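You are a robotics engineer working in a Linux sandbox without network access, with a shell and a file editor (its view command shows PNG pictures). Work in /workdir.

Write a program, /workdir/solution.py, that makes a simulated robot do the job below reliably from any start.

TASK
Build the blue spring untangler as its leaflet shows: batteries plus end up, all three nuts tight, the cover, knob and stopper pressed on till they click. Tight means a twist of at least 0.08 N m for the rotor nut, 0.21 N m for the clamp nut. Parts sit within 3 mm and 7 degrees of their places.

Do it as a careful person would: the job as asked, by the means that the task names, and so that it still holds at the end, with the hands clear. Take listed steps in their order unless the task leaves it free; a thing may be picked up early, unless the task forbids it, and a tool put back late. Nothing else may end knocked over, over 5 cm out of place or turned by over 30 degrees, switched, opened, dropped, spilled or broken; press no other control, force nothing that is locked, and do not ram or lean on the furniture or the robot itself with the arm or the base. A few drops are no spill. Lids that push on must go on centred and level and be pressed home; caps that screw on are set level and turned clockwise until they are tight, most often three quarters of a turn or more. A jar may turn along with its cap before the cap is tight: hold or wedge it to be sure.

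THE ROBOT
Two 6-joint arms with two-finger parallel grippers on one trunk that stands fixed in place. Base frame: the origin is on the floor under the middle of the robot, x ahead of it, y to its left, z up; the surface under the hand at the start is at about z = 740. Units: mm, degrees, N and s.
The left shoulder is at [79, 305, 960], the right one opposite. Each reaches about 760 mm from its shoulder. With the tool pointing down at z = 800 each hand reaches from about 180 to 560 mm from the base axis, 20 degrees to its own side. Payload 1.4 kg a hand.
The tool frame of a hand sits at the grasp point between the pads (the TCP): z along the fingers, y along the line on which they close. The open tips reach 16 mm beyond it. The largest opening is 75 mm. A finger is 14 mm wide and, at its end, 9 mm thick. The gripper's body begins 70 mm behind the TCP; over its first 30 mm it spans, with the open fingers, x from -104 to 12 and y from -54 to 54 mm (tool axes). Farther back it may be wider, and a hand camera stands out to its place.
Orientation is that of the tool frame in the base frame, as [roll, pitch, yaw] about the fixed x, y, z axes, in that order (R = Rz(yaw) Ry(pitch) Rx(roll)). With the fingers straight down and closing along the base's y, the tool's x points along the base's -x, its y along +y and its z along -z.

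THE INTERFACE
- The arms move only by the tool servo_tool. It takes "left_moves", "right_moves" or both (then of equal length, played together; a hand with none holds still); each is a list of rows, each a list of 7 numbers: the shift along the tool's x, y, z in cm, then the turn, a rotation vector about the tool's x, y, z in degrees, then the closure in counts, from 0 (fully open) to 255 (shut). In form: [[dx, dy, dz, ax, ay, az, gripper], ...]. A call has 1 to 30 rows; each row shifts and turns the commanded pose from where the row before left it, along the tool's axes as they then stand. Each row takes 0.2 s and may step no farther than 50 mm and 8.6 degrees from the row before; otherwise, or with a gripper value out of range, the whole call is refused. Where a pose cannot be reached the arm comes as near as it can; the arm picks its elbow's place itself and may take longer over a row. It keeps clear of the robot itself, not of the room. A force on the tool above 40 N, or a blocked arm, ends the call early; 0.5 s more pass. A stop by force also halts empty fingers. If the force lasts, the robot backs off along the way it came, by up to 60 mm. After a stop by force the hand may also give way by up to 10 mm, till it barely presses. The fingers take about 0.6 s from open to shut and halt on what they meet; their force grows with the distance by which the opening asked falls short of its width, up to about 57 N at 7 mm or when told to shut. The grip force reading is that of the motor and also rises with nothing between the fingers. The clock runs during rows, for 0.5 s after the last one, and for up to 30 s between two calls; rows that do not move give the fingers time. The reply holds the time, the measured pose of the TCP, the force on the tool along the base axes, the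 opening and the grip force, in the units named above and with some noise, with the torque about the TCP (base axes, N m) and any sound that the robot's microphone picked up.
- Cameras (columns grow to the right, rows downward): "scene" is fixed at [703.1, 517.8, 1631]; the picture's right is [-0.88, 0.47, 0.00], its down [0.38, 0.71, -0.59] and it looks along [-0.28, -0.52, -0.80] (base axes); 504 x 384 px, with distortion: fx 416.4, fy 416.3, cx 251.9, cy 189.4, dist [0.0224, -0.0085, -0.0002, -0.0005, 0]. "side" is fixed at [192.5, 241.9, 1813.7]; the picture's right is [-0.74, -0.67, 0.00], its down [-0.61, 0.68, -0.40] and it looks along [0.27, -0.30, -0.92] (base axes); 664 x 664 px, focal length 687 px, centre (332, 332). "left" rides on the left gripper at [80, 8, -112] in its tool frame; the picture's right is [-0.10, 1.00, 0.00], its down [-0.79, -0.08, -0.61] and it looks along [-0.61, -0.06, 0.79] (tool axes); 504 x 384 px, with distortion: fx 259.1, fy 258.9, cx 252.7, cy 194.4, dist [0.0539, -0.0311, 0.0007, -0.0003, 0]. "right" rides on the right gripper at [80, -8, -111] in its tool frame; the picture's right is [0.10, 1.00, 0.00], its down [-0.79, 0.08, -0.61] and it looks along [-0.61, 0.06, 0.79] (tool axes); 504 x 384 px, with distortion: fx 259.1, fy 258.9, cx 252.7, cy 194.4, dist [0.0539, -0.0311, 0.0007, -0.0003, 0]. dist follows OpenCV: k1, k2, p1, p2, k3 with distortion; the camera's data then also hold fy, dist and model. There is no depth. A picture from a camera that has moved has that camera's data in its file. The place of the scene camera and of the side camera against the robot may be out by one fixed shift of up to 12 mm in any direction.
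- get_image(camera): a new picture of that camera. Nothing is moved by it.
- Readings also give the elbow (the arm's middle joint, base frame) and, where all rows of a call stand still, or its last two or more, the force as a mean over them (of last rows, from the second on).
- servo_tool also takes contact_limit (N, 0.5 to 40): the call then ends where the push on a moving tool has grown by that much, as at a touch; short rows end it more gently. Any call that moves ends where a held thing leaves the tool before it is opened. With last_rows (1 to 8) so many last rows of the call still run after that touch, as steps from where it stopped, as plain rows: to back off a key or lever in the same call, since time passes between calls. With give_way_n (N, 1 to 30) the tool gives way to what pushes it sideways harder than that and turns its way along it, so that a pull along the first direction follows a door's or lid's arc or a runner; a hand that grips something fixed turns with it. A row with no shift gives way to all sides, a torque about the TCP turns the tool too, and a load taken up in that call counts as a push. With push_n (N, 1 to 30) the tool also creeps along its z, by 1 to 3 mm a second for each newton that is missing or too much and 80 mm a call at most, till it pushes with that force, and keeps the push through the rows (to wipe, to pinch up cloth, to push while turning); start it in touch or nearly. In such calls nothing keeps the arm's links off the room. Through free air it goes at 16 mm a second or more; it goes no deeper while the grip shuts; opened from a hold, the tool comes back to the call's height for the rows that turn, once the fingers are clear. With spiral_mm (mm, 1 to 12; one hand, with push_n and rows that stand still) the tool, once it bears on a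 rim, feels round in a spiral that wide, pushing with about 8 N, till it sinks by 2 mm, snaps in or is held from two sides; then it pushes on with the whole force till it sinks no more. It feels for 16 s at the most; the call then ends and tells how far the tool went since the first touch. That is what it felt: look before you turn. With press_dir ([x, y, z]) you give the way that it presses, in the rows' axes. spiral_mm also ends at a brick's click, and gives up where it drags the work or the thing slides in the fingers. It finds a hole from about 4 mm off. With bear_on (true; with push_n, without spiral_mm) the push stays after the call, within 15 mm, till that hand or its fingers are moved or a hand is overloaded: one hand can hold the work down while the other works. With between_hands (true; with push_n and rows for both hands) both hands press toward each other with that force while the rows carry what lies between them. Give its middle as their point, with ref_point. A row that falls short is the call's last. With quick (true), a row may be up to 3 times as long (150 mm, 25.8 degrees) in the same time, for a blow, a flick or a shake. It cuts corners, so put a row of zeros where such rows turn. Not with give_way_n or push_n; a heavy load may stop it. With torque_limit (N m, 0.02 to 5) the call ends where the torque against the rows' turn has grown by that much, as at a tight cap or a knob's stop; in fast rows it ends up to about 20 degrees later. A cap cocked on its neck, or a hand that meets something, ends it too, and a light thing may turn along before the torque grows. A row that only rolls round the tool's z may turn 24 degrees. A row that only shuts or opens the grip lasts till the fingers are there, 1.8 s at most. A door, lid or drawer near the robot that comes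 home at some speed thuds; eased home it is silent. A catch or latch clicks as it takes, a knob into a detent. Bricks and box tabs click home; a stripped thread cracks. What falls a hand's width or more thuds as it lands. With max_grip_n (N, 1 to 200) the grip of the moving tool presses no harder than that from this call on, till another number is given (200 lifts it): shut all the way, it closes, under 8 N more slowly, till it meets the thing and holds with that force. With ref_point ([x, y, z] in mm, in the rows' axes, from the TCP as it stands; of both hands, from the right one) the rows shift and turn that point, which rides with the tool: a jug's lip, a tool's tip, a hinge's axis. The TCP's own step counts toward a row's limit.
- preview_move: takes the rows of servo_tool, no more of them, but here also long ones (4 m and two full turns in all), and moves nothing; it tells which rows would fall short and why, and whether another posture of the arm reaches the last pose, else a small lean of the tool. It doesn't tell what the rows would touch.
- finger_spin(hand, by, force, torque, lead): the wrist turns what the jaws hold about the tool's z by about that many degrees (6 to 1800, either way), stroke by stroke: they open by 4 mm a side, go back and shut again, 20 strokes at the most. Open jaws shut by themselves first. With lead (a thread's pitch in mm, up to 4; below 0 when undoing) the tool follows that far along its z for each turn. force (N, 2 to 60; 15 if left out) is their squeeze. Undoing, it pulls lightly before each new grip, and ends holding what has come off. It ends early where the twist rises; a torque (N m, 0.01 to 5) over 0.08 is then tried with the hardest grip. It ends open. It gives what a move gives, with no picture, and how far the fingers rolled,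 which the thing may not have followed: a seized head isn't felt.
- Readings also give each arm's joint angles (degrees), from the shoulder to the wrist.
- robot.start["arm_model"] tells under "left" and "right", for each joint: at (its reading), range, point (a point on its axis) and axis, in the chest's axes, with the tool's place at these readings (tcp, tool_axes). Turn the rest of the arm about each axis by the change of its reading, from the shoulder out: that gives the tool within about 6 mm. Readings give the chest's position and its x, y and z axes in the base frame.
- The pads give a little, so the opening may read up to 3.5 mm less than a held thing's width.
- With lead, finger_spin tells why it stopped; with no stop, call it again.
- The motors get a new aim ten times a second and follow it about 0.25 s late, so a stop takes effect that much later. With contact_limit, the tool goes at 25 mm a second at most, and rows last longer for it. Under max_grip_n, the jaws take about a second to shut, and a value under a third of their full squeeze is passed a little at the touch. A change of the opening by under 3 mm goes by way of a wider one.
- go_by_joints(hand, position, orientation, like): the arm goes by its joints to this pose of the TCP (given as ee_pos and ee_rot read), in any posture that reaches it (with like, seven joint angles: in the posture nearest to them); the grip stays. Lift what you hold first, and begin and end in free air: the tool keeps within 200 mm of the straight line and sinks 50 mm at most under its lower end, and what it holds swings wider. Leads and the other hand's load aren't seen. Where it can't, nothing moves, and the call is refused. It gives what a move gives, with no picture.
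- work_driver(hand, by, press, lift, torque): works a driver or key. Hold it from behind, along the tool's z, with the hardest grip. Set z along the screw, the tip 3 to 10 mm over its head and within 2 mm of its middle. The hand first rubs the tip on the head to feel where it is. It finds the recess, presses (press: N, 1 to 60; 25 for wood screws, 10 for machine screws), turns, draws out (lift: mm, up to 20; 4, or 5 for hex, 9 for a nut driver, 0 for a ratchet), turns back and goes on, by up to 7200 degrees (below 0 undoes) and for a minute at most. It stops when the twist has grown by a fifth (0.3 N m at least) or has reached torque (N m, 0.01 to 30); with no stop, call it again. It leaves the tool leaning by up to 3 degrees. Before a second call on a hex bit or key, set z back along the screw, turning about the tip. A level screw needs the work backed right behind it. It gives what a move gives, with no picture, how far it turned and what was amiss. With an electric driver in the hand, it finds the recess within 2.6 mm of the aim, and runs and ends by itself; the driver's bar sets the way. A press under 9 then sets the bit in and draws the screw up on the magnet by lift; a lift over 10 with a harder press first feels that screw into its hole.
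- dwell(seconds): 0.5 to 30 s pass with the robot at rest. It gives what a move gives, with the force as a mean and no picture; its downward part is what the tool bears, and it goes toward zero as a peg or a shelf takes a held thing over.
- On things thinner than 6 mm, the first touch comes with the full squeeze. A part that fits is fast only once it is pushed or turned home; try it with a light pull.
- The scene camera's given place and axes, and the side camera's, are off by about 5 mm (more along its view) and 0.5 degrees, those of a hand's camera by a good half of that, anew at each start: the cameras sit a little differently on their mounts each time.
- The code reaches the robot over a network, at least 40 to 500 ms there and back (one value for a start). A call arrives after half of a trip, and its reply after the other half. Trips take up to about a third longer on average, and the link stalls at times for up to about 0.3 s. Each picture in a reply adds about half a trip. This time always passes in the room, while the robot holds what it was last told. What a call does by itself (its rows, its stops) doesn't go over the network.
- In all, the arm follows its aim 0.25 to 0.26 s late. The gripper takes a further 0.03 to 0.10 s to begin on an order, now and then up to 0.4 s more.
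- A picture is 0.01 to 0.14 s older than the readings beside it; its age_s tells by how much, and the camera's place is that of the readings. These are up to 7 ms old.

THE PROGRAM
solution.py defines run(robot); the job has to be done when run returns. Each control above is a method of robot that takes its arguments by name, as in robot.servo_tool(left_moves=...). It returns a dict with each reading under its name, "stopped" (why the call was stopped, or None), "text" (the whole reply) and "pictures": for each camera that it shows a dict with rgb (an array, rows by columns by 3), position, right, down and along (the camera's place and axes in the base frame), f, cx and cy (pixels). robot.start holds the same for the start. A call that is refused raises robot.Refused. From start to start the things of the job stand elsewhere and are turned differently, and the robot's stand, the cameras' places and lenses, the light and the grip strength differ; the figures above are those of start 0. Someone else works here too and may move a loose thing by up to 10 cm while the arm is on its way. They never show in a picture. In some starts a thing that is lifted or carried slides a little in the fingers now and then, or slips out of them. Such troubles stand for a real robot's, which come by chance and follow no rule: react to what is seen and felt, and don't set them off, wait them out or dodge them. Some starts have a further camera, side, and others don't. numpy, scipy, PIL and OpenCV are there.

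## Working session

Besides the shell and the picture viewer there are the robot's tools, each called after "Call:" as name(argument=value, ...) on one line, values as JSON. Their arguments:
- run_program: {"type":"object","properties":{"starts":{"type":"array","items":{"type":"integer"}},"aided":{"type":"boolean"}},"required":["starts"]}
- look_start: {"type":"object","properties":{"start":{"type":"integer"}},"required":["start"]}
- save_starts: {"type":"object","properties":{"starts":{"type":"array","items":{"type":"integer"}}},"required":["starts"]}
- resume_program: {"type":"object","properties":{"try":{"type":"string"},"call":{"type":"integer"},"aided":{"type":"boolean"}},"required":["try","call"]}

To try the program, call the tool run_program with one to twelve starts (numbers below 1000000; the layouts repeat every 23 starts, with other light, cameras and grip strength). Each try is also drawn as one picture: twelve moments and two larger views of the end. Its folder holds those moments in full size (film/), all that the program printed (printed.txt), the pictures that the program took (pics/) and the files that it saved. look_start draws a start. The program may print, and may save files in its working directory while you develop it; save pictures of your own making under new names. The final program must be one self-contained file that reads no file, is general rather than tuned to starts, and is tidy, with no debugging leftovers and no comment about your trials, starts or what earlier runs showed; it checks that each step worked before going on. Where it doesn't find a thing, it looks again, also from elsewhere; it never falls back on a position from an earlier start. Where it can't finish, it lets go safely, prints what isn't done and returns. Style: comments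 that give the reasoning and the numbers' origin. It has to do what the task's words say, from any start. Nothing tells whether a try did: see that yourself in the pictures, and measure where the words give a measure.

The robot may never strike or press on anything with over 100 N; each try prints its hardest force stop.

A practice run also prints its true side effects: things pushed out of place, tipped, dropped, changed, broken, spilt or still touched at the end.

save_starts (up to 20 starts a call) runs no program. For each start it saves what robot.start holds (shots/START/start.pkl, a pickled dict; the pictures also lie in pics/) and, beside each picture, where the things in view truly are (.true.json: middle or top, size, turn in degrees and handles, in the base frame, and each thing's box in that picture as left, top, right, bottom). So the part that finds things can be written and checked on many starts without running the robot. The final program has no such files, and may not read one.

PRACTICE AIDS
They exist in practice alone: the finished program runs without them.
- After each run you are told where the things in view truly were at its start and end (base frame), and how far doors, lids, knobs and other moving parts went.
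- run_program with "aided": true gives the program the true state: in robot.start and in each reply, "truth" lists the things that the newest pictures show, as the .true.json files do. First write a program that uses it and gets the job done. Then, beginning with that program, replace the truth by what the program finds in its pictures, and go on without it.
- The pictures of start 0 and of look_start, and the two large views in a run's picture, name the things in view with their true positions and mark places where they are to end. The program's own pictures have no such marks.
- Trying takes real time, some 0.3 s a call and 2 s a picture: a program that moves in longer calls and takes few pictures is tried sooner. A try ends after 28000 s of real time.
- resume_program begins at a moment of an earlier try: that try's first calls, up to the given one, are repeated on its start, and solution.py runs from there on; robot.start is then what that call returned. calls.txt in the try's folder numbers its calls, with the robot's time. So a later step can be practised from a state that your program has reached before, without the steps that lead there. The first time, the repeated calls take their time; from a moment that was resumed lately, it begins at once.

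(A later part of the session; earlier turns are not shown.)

View /workdir/v/a.png

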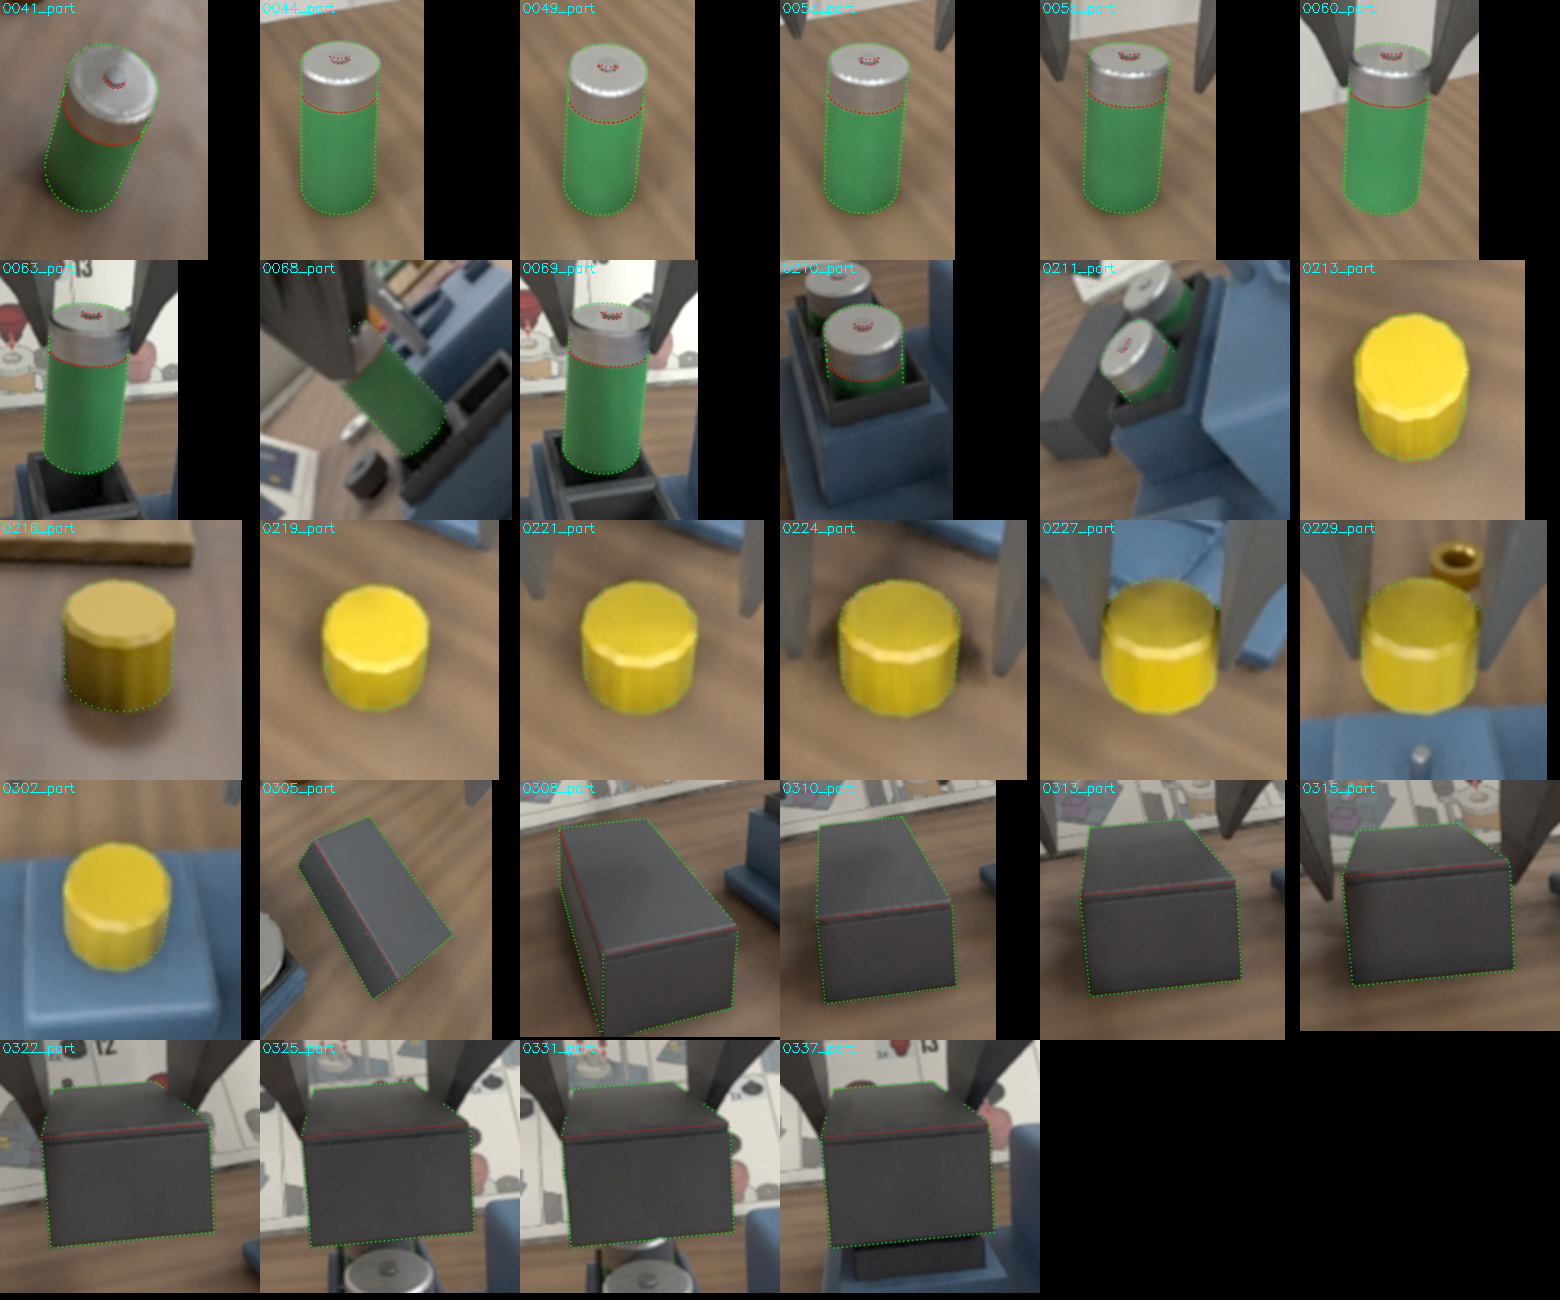

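```bash
cd /workdir; ls; wc -l src/*.py dev/*.py; cat build.sh
```

```text
basefits.pkl
basefits2.pkl
basefits3.pkl
build.sh
closeups.pkl
colours.pkl
dev
f1.py
f2.py
f3.py
fitbase.py
fitbase2.py
hand0.py
handfit.pkl
layouts.pkl
p1.py
partfits.pkl
partfits_old.pkl
parts0.py
pics
rp.py
runs
s1.py
s2.py
s3.py
s4.py
s5.py
s6.py
s7.py
s8.py
sh.py
shots
solution.py
src
start0
t1.py
t10.py
t11.py
t12.py
t13.py
t14.py
t15.py
t16.py
t17.py
t18.py
t19.py
t2.py
t20.py
t3.py
t4.py
t5.py
t6.py
t7.py
t8.pkl
t8.py
t9.py
v
v1.py
v2.py
v3.py
views006.pkl
   169 src/1_geometry.py
   262 src/2_shapes.py
   200 src/3_vision.py
   232 src/4_arms.py
   354 src/5_planner.py
   238 src/6_workshop.py
   152 src/8_job.py
    14 dev/dbg.py
    29 dev/ex1.py
    55 dev/ex2.py
    53 dev/ex3.py
    50 dev/ex4.py
    90 dev/hooks.py
    57 dev/kin.py
    27 dev/run1.py
    26 dev/run2.py
    20 dev/shape.py
   283 dev/vis.py
  2311 total
#!/bin/sh
# ./build.sh [dev files...]
cd /workdir; cat src/*.py "$@" > solution.py; python3 -c "import ast;ast.parse(open('solution.py').read())"
```

```bash
cd /workdir; cat src/1_geometry.py src/2_shapes.py
```

```text
"""Build the spring untangler with two soft arms, guided by the two hand cameras.

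The arms read their own pose some millimetres and degrees wrong, while the parts fit with about half a
millimetre to spare. So whatever matters is measured in pictures: shapes of the base, the parts and the
fingers are laid on the edges that a camera sees, and one Kalman filter keeps what that tells about the
arms and the part in hand. One hand works; the other looks on from the side, which gives the depth that
the working hand's camera lacks. Units: mm, degrees, N. Poses are 4 x 4 matrices in the robot's base frame.
"""
import copy
import math

import cv2
import numpy as np
from scipy.spatial import cKDTree
from scipy.spatial.transform import Rotation

TABLE = 740.0


class Setback(Exception):
    """Something did not go as planned; the step is to be taken up anew from what can be seen."""


# ---------------------------------------------------------------- poses

def spin(axis, degrees):
    a, i, j = np.radians(degrees), (axis + 1) % 3, (axis + 2) % 3
    T = np.zeros(np.shape(a) + (4, 4))
    T[..., axis, axis] = T[..., 3, 3] = 1
    T[..., i, i] = T[..., j, j] = np.cos(a)
    T[..., j, i], T[..., i, j] = np.sin(a), -np.sin(a)
    return T


def Rx(degrees):
    return spin(0, degrees)


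def Ry(degrees):
    return spin(1, degrees)


def Rz(degrees):
    return spin(2, degrees)


def shift(x, y, z):
    return pose(np.eye(3), (x, y, z))


def up(z):
    return shift(0, 0, z)


def pose(R, p):
    T = np.eye(4)
    T[:3, :3], T[:3, 3] = R, p
    return T


def inv(T):
    return pose(T[:3, :3].T, -T[:3, :3].T @ T[:3, 3])


def move(T, P):
    return np.asarray(P) @ T[:3, :3].T + T[:3, 3]


def twist(x):
    """Pose from a shift (mm) and a rotation vector (rad)."""
    return pose(cv2.Rodrigues(np.array(x[3:], float))[0], x[:3])


def untwist(T):
    return np.concatenate([T[:3, 3], cv2.Rodrigues(T[:3, :3])[0][:, 0]])


def adjoint(T):
    """Takes a twist from the frame T to the frame that T is given in."""
    R = T[:3, :3]
    return np.block([[R, np.cross(T[:3, 3], R.T).T], [np.zeros((3, 3)), R]])


def spread(mm, degrees):
    """Covariance of a twist whose six errors are independent."""
    return np.diag(np.r_[np.ones(3) * mm, np.radians(np.ones(3) * degrees)] ** 2)


def norm(v):
    return np.linalg.norm(v, axis=-1)


def unit(v):
    return v / (norm(v)[..., None] + 1e-12)


def wrap(degrees, period=360):
    return (degrees + period / 2) % period - period / 2


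def bearing(v):
    return math.degrees(math.atan2(v[1], v[0]))


def lean(T):
    """Angle between the pose's z and the vertical."""
    return math.degrees(math.acos(np.clip(T[2, 2], -1, 1)))


# ---------------------------------------------------------------- the arm's links
# Lengths and ranges are those of robot.start["arm_model"]. The six joints that move are, in this order:
# shoulder yaw, shoulder pitch, elbow, wrist pitch, wrist side tilt, roll.

DOWN = Ry(180)
UPPER_ARM, FOREARM = 264.0, math.hypot(245, 60)
STRAIGHT = math.degrees(math.atan2(60, 245))
LOWEST = np.array([-148, -88, STRAIGHT, -88, -88, -118])
HIGHEST = np.array([148, 118, 175, 88, 88, 118])
AXES = (2, 1, 1, 1, 0, 2)
LINKS = (np.eye(4), shift(20, 0, 0), up(264) @ Ry(-90), shift(245, 0, 60) @ Ry(-90), up(-74), np.eye(4))
TOOL = shift(-44, 0, -166.3) @ DOWN


def shoulder(side):
    """side is 1 for the left arm and -1 for the right."""
    return np.array([60.0, 300.0 * side, 960.0])


def chain(side, q):
    """Frames of the six joints and of the tool."""
    frames = [shift(*shoulder(side))]
    for link, axis, angle in zip(LINKS, AXES, q):
        frames.append(frames[-1] @ link @ spin(axis, angle))
    return frames[1:] + [frames[-1] @ TOOL]


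def forward(side, q):
    return chain(side, q)[-1]


def backward(side, T):
    """Joint angles (elbow up) for one tool pose or a stack of them; NaN where the arm is too short."""
    F = T @ inv(TOOL)
    W = F[..., :3, 3] - shoulder(side)
    yaw = np.degrees(np.arctan2(W[..., 1], W[..., 0]))
    M = Rz(-yaw) @ F
    pitch = np.arctan2(M[..., 0, 2], M[..., 2, 2])
    r, z = norm(W[..., :2]) - 20 + 74 * np.sin(pitch), W[..., 2] + 74 * np.cos(pitch)
    c = (r * r + z * z - UPPER_ARM ** 2 - FOREARM ** 2) / (2 * UPPER_ARM * FOREARM)
    bend = np.arccos(np.where(np.abs(c) <= 1, c, np.nan))
    upper = np.degrees(np.arctan2(r, z) - np.arctan2(FOREARM * np.sin(bend), UPPER_ARM + FOREARM * c))
    elbow = np.degrees(bend) + STRAIGHT
    return np.stack([yaw, upper, elbow, 180 + np.degrees(pitch) - upper - elbow,
                     -np.degrees(np.arcsin(np.clip(M[..., 1, 2], -1, 1))),
                     np.degrees(np.arctan2(M[..., 1, 0], M[..., 1, 1]))], -1)


def jacobian(side, q, point):
    """Shift of a point that rides with the tool (mm) and turn of the tool (rad) per radian of each joint."""
    frames = chain(side, q)
    axes = np.array([F[:3, axis] for F, axis in zip(frames, AXES)])
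    return np.vstack([np.cross(axes, point - np.array(frames)[:6, :3, 3]).T, axes.T])


def strain(q):
    """Cost of a posture: infinite beyond the joints' ends, and rising near them and as the elbow straightens."""
    room = np.minimum(q - LOWEST, HIGHEST - q)
    cost = ((np.maximum([12, 12, 45, 12, 25, 25] - room, 0) / [6, 6, 15, 6, 12, 12]) ** 2).sum(-1)
    return np.where((room > [3, 3, 9, 3, 3, 3]).all(-1), cost + (q[..., 4] / 60) ** 2, np.inf)


# ---------------------------------------------------------------- meshes

class Mesh:
    """Triangles (for what hides what), edges (for what shows in a picture) and points (for what is in the way).

    A piece is (corners, triangles) or (corners, triangles, tone); tone is its brightness against the
    other pieces: 0 where that can't be told, as on bright steel, and -1 where only the outline is known.
    """

    def __init__(self, *pieces):
        first = np.cumsum([0] + [len(p[0]) for p in pieces])
        self.V = np.vstack([p[0] for p in pieces])
        F = np.vstack([p[1] + n for p, n in zip(pieces, first)])
        tone = np.concatenate([np.full(len(p[1]), p[2] if len(p) > 2 else 1.0) for p in pieces])
        N = np.cross(self.V[F[:, 1]] - self.V[F[:, 0]], self.V[F[:, 2]] - self.V[F[:, 0]])
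        real = norm(N) > 1e-6
        self.F, self.N, self.tone, self.stuff = F[real], unit(N[real]), tone[real], np.zeros(real.sum(), int)
        sides = {}
        for k, (a, b, c) in enumerate(self.F.tolist()):
            for pair in ((a, b), (b, c), (c, a)):
                sides.setdefault(tuple(sorted(pair)), []).append(k)
        E = np.array([pair + tuple(faces) for pair, faces in sides.items() if len(faces) == 2])
        bend = (self.N[E[:, 2]] * self.N[E[:, 3]]).sum(1)
        self.E, self.crease = E[bend < 0.99995], bend[bend < 0.99995] < 0.6

    def at(self, T):
        other = copy.copy(self)
        other.V, other.N = move(T, self.V), self.N @ T[:3, :3].T
        return other

    def __add__(self, other):
        both, v, f = copy.copy(self), len(self.V), len(self.F)
        for name, offset in dict(V=0, F=v, N=0, tone=0, stuff=self.stuff.max() + 1, E=[v, v, f, f]).items():
            setattr(both, name, np.concatenate([getattr(self, name), getattr(other, name) + offset]))
        both.crease = np.concatenate([self.crease, other.crease])
        return both

    def points(self, step):
        """Points on the surface about step apart; corners and edges come first, so thinning keeps them."""
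        A, B = self.V[self.E[:, 0]], self.V[self.E[:, 1]]
        tri, rng = self.V[self.F], np.random.default_rng(0)
        area = norm(np.cross(tri[:, 1] - tri[:, 0], tri[:, 2] - tri[:, 0])) / 2
        e = rng.choice(len(A), int(3 * norm(B - A).sum() / step), p=norm(B - A) / norm(B - A).sum())
        f = rng.choice(len(tri), int(4 * area.sum() / step ** 2), p=area / area.sum())
        P = np.vstack([self.V, A[e] + (B - A)[e] * rng.random((len(e), 1)),
                       np.einsum('ni,nij->nj', rng.dirichlet([1, 1, 1], len(f)), tri[f])])
        return P[np.unique(np.floor(P / step) @ [1, 1e3, 1e6], return_index=True)[1]]


def loft(rings, closed=True, tube=False):
    """Skin over rings that run anticlockwise, from the bottom up the outside."""
    m, n, F = len(rings), len(rings[0]), []
    for i in range(m if tube else m - 1):
        for j in range(n if closed else n - 1):
            a, b, c, d = i * n + j, i * n + (j + 1) % n, (i + 1) % m * n + (j + 1) % n, (i + 1) % m * n + j
            F += [(a, b, c), (a, c, d)]
    if not tube:
        for j in range(1, n - 1):
            F += [(0, j + 1, j), ((m - 1) * n, (m - 1) * n + j, (m - 1) * n + j + 1)]
    elif not closed:
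        for i in range(1, m - 1):
            F += [(0, i * n, (i + 1) * n), (n - 1, (i + 2) * n - 1, (i + 1) * n - 1)]
    return np.vstack(rings).astype(float), np.array(F)


def lathe(profile, at=(0, 0), tube=False, n=32, arc=None):
    """A profile of (radius, height) turned about an upright axis."""
    a = np.radians(np.linspace(*arc, n) if arc else np.arange(n) * 360 / n)
    rings = [np.c_[at[0] + r * np.cos(a), at[1] + r * np.sin(a), np.full(n, z)] for r, z in profile]
    return loft(rings, not arc, tube)


def block(x0, x1, y0, y1, profile, corner=0.0, tube=False):
    """A rectangle swept along a profile of (inset, height), with round corners if asked."""
    rings = []
    for inset, z in profile:
        r = max(corner - inset, 0.05) if corner else 0.0
        rings.append([(x - sx * (inset + r) + r * math.cos(a), y - sy * (inset + r) + r * math.sin(a), z)
                      for k, (x, y, sx, sy) in enumerate(((x1, y1, 1, 1), (x0, y1, -1, 1),
                                                          (x0, y0, -1, -1), (x1, y0, 1, -1)))
                      for a in (np.radians(90 * k + np.linspace(0, 90, 4)) if corner else [0.0])])
    return loft(rings, True, tube)


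def box(x0, x1, y0, y1, z0, z1):
    return block(x0, x1, y0, y1, [(0, z0), (0, z1)])


def soft_box(x0, x1, y0, y1, z0, z1, radius):
    """A box whose upright and upper edges are rounded."""
    top = [(radius * (1 - math.cos(a)), z1 - radius * (1 - math.sin(a))) for a in np.radians([0, 30, 60, 90])]
    return block(x0, x1, y0, y1, [(0, z0)] + top, radius)


def frame(x, y, a, b, z0, z1, wall):
    """A wall round a rectangle of half sides a and b, with a 1 mm lead-in."""
    return block(x - a, x + a, y - b, y + b, [(0, z0), (0, z1), (wall - 1, z1), (wall, z1 - 1), (wall, z0)], tube=True)


def rod(radius, z0, z1, at=(0, 0), n=16):
    return lathe([(radius, z0), (radius, z1 - 0.8), (radius - 0.8, z1)], at, n=n)


def ring(outer, inner, z0, z1, at=(0, 0), n=32, arc=None):
    return lathe([(outer, z0), (outer, z1), (inner + 0.6, z1), (inner, z1 - 0.6), (inner, z0)], at, True, n, arc)


def hexagon(radius, z0, z1):
    """With blunt corners; flats face along y."""
    a = np.radians([60 * k + d for k in range(6) for d in (-14.5, 0, 14.5)])
    r = radius * np.tile([0.975, 1, 0.975], 6)
    return loft([np.c_[r * np.cos(a), r * np.sin(a), np.full(18, z)] for z in (z0, z1)])


def toned(tone, piece):
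    return piece + (tone,)


def placed(T, piece):
    return move(T, piece[0]), piece[1]


# ---------------------------------------------------------------- the kit
# All sizes were measured by fitting these shapes to pictures of the kit. The base's frame lies on the
# table under the rotor's shaft, with x toward the leaflet; a part's frame lies in the middle of its
# underside and is turned like the base's once the part is in.

CELLS, KNOB, CUP, CHUTE, POST, SOCKET = (4.4, 102.3), (-81.5, 94.2), -90.2, -49.0, 45.0, 16.0
DECK, HOUSING = 10.0, 55.9

BASE = Mesh(soft_box(-118, 44.7, -65.8, 132.4, 0, DECK, 1.5),
            soft_box(-59.4, 37.4, -58, 58, DECK, HOUSING, 4.1),
            soft_box(-104.2, -58, 70.2, 119.8, DECK, 28.5, 4.9),
            toned(0, rod(2.6, 28.5, 37.9, KNOB, 12)),
            block(-32.4, 41.2, 81.5, 123.3, [(0, DECK), (0, 35.6), (4.5, 35.6), (4.5, DECK)], tube=True),
            toned(0.35, frame(*CELLS, 32.3, 16.4, DECK, 42.7, 3.8)),
            toned(0.35, box(2.9, 5.9, 89.8, 115, DECK, 42.2)),
            frame(CUP, 0, 24.7, 26.7, DECK, 14.8, 3.4),
            frame(CHUTE, 0, 8.5, 11.6, HOUSING, 63.2, 3.5),
            toned(0, rod(3.8, HOUSING, 141.9, (0, POST))),
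            toned(0, rod(3.8, HOUSING, 141.9, (0, -POST))),
            toned(0, block(-3.8, 3.8, -5.4, 5.4, [(0, HOUSING), (0, 73.7), (1, 74.7)])),
            toned(0, rod(2.8, 74.7, 86.8, n=12)),
            ring(31.9, 27.3, HOUSING, 63.5, n=28, arc=(-150, 150)))

# What else stands on the bench, in the base's frame: the bench top, the stretch of it where the parts
# lie, the parts' wooden tray, and (drawn large) the twine, the spools and the next kit.
BENCH, AREA, TRAY = (-262, 300, -430, 420), (-275, 240, -415, 435), (-193, -59, -250, -106)
TRAY_TOP = 9.0
FURNITURE = Mesh(box(*TRAY, 0, TRAY_TOP + 1), lathe([(58, 0), (58, 60)], (258, 338), n=16),
                 box(230, 320, -520, -205, 0, 90), box(-140, 110, -600, -440, 0, 130))
LEAFLET, LEAFLET_PLACE = Mesh(placed(Ry(22), box(0, 4, -205, 205, 0, 330))), shift(118, 35, 0)


class Kind:
    """A sort of part: its shape, its colour, and how it may be held and may lie.

    fold: how many turns about z leave it the same (0: all). zone: the heights between which pads find a hold.
    floor: the fingers stay above this. widths: how wide it is for each heading of the hand (degrees from the
    part's x) that finds a hold; one number if all do. rests: how it can lie besides standing.
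    flat: how far from its middle a flat side still gives a hold.
    """

    def __init__(self, name, colour, fold, zone, floor, widths, rests, *pieces, flat=0):
        self.name, self.colour, self.fold, self.zone, self.floor, self.flat = name, colour, fold, zone, floor, flat
        self.widths = widths if isinstance(widths, dict) else dict.fromkeys(range(0, 360, 10), widths)
        self.mesh = Mesh(*pieces)
        self.points = self.mesh.points(3)
        self.height, self.radius = self.mesh.V[:, 2].max(), norm(self.mesh.V[:, :2]).max()
        self.middle = np.array([0, 0, self.height / 2])
        self.rests = [self.resting(R) for R in (np.eye(4),) + rests]

    def resting(self, R):
        """The part turned by R, with its middle over the origin and its lowest point level with that."""
        x, y, _ = move(R, self.middle)
        return shift(-x, -y, -move(R, self.mesh.V)[:, 2].min()) @ R


def oblong(across_y, across_x):
    return {0: across_y, 90: across_x, 180: across_y, 270: across_x}


SIDE, OVER = Ry(90), Ry(180)
SLOPE = shift(-0.7, 0, 13.2) @ Ry(-6.2)
CELL = Kind('battery', 'green', 0, (33, 47), 35, 25.2, (SIDE, OVER),
            toned(0.5, lathe([(11.8, 0), (12.6, 0.8), (12.6, 37.2)])),
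            rod(12.62, 37.2, 48.3, n=32), lathe([(3.2, 48.3), (3.2, 50)], n=12))
DIAL = Kind('speed knob', 'yellow', 0, (3, 15.5), 3, 25.6, (SIDE, OVER),
            lathe([(12.7, 0), (12.7, 15.8), (11.2, 17.3)]))
COVER = Kind('battery cover', 'dark', 2, (6, 26), 8, {0: 39.8, 180: 39.8}, (Rx(90), OVER),
             box(-36.5, 36.5, -19.9, 19.9, 0, 27.3), flat=28)
SPACER = Kind('spacer', 'yellow', 0, (1, 9.5), 2, 23.6, (),
              ring(11.7, 7.2, 0, 9.9))
ROTOR = Kind('rotor', 'light', 2, (1, 8.5), 2, 45.5, (),
             lathe([(22.75, 0), (22.75, 8.9)], n=48), toned(0.4, box(-4.1, 4.1, -5.4, 5.4, 8.9, 8.95)),
             ring(7.1, 4.4, 8.9, 15.8, (0, SOCKET), 20), ring(7.1, 4.4, 8.9, 15.8, (0, -SOCKET), 20))
ROTOR_NUT = Kind('rotor nut', 'steel', 0, (8, 17.5), 8.5, 17.8, (SIDE, OVER),
                 toned(0.7, lathe([(6.3, 0), (6.3, 7.6)], n=20)), ring(8.9, 2.6, 7.6, 18, n=24))
PEG = Kind('peg', 'red', 0, (13, 30), 12, 8.4, (SIDE,),
           lathe([(3.1, 0), (4.15, 1.1), (4.15, 31), (3.1, 32.1)], n=20))
BIN = Kind('cup', 'purple', 2, (16, 35), 14, oblong(46, 42), (SIDE, Rx(90), OVER),
           block(-21, 21, -23, 23, [(0, 0), (0, 36.5), (2.9, 36.5), (2.9, 2)], 5.3, True), box(-18, 18, -20, 20, 0, 2), flat=10)
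DRUM = Kind('drum', 'yellow', 1, (38, 58), 38, 54, (OVER,),
            lathe([(27, 0), (27, 59.6), (23.5, 59.6), (23.5, 0)], tube=True, n=48), box(-32, -23.5, -12.5, 12.5, 0, 6.3),
            toned(0, lathe([(27.05, 18.4), (27.05, 35.5), (23.45, 35.5), (23.45, 18.4)], tube=True, n=9, arc=(151, 209))))
SLIDE = Kind('chute', 'steel', 1, (14, 25), 13, oblong(26.3, 44), (Rx(69), Rx(-69), OVER),
             placed(SLOPE, box(-21.5, 21.5, -13.2, -9.8, 0, 12)), placed(SLOPE, box(-21.5, 21.5, 9.8, 13.2, 0, 12)),
             placed(SLOPE, box(-21.5, 21.5, -9.8, 9.8, 0, 1.7)), box(-4.8, 4.8, -8.1, 8.1, 0, 14))
PLATE = Kind('plate', 'light', 2, (1, 8.5), 2, 56, (),
             ring(28, 10, 0, 8.9, n=48), ring(11.2, 4, 0, 8.9, (0, POST), 24), ring(11.2, 4, 0, 8.9, (0, -POST), 24),
             box(-9.2, 9.2, 24, 39, 0, 8.9), box(-9.2, 9.2, -39, -24, 0, 8.9))
CLAMP_NUT = Kind('clamp nut', 'dark', 6, (5, 16.3), 4, dict.fromkeys(range(0, 360, 60), 26), (Rx(90), OVER),
                 lathe([(9, 0), (9, 4.6)], n=24), hexagon(13.85, 4.6, 16.7),
                 toned(0.3, lathe([(3.85, 16.7), (3.85, 16.75)], n=16)))
HOPPER = Kind('hopper', 'red', 0, (32.5, 41), 26, 46.6, (Ry(69), OVER),
              lathe([(8.2, 0), (9.2, 1), (9.2, 7.2), (13.6, 7.2), (13.6, 8.2), (10.3, 8.3), (23.3, 32.4), (23.3, 41.5),
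                     (20, 41.5), (20, 32.4), (6.7, 8.2), (6.7, 0)], tube=True, n=40))
STOPPER = Kind('stopper', 'dark', 0, (8, 20.5), 8.5, 13.6, (),
               lathe([(19.5, 0), (19.5, 4.6)]), lathe([(23.5, 4.6), (23.5, 6.9)], n=48), lathe([(6.8, 6.9), (6.8, 21.1)], n=24))


# ---------------------------------------------------------------- the hand
# A finger's cross sections as the hand's camera shows them: (z, front x, back x, thickness), in the tool's frame.

FINGER = ((-56, 9.7, -77, 22.8), (-35, 6.6, -44.3, 16.9), (-12, 6.9, -26.3, 7), (7, 6.2, -13.3, 4), (16.1, 5.9, -6.8, 2.5))
FINGERS = [Mesh(toned(-1, loft([np.array([(a, s * 0.4, z), (a, s * (0.4 + t), z), (b, s * (0.4 + t / 2), z), (b, s * 0.4, z)])[::s]
                                for z, a, b, t in FINGER]))) for s in (1, -1)]
PALM = Mesh(box(-104, 12, -56, 56, -100, -56), lathe([(32, -200), (32, -100)], (-44, 0), n=10),
            box(12, 92, -20, 20, -125, -98))
# the forearm and the wrist, drawn large, in the frames of the elbow and the wrist's pitch
LIMBS = {2: Mesh(box(0, 290, -42, 42, 15, 100)), 3: Mesh(box(-50, 50, -55, 55, -110, 40))}
# the robot's own slab under the shoulders, as the fixed cameras show it
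SLAB = Mesh(box(100, 184, -435, 435, 838, 884))
# besides the tips, these can be lowest: the fingers' wings, the body and the camera
HAND_CORNERS = np.array([(x, s * y, z) for s in (1, -1) for x, y, z in (
    (-104, 45, -58), (-104, 54, -70), (12, 58, -66), (92, 20, -100), (92, 20, -124))])


def fingers(width):
    return FINGERS[0].at(shift(0, width / 2, 0)) + FINGERS[1].at(shift(0, -width / 2, 0))


def hand_gap(P, width):
    """Distance from the hand to the nearest of the points P (tool frame); the fingers count as 9 mm thick."""
    P = P[(np.abs(P - [-6, 0, -92]) < [130, 95, 140]).all(1)]
    if not len(P):
        return 30.0
    x, y, z = P[:, 0], np.abs(P[:, 1]), P[:, 2]
    thick = np.clip(2 - 0.42 * z, 0, 23) * np.clip(1 - 0.5 * (x - 7) / (0.75 * np.minimum(z, 0) - 26), 0.5, 1)
    across = np.maximum(width / 2 - y, y - width / 2 - np.maximum(thick, 9))

    def outside(*gaps):
        gaps = np.array(gaps)
        return (norm(np.maximum(gaps, 0).T) + np.minimum(gaps.max(0), 0)).min()

    return min(outside(across, np.maximum(z - 16, -70 - z), np.maximum(x - 7, 0.6 * z - 0.8 * x - 15.2)),
               outside(across, np.maximum(0.96 * z - 0.29 * x + 25.7, -70 - z), np.maximum(x - 7, -104 - x)),
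               outside(np.abs(x + 46) - 58, y - 56, np.abs(z + 86) - 20),
               outside(np.hypot(x + 44, y) - 32, np.abs(z + 150) - 50),
               outside(np.abs(x - 52) - 40, y - 20, np.abs(z + 112) - 12))
```

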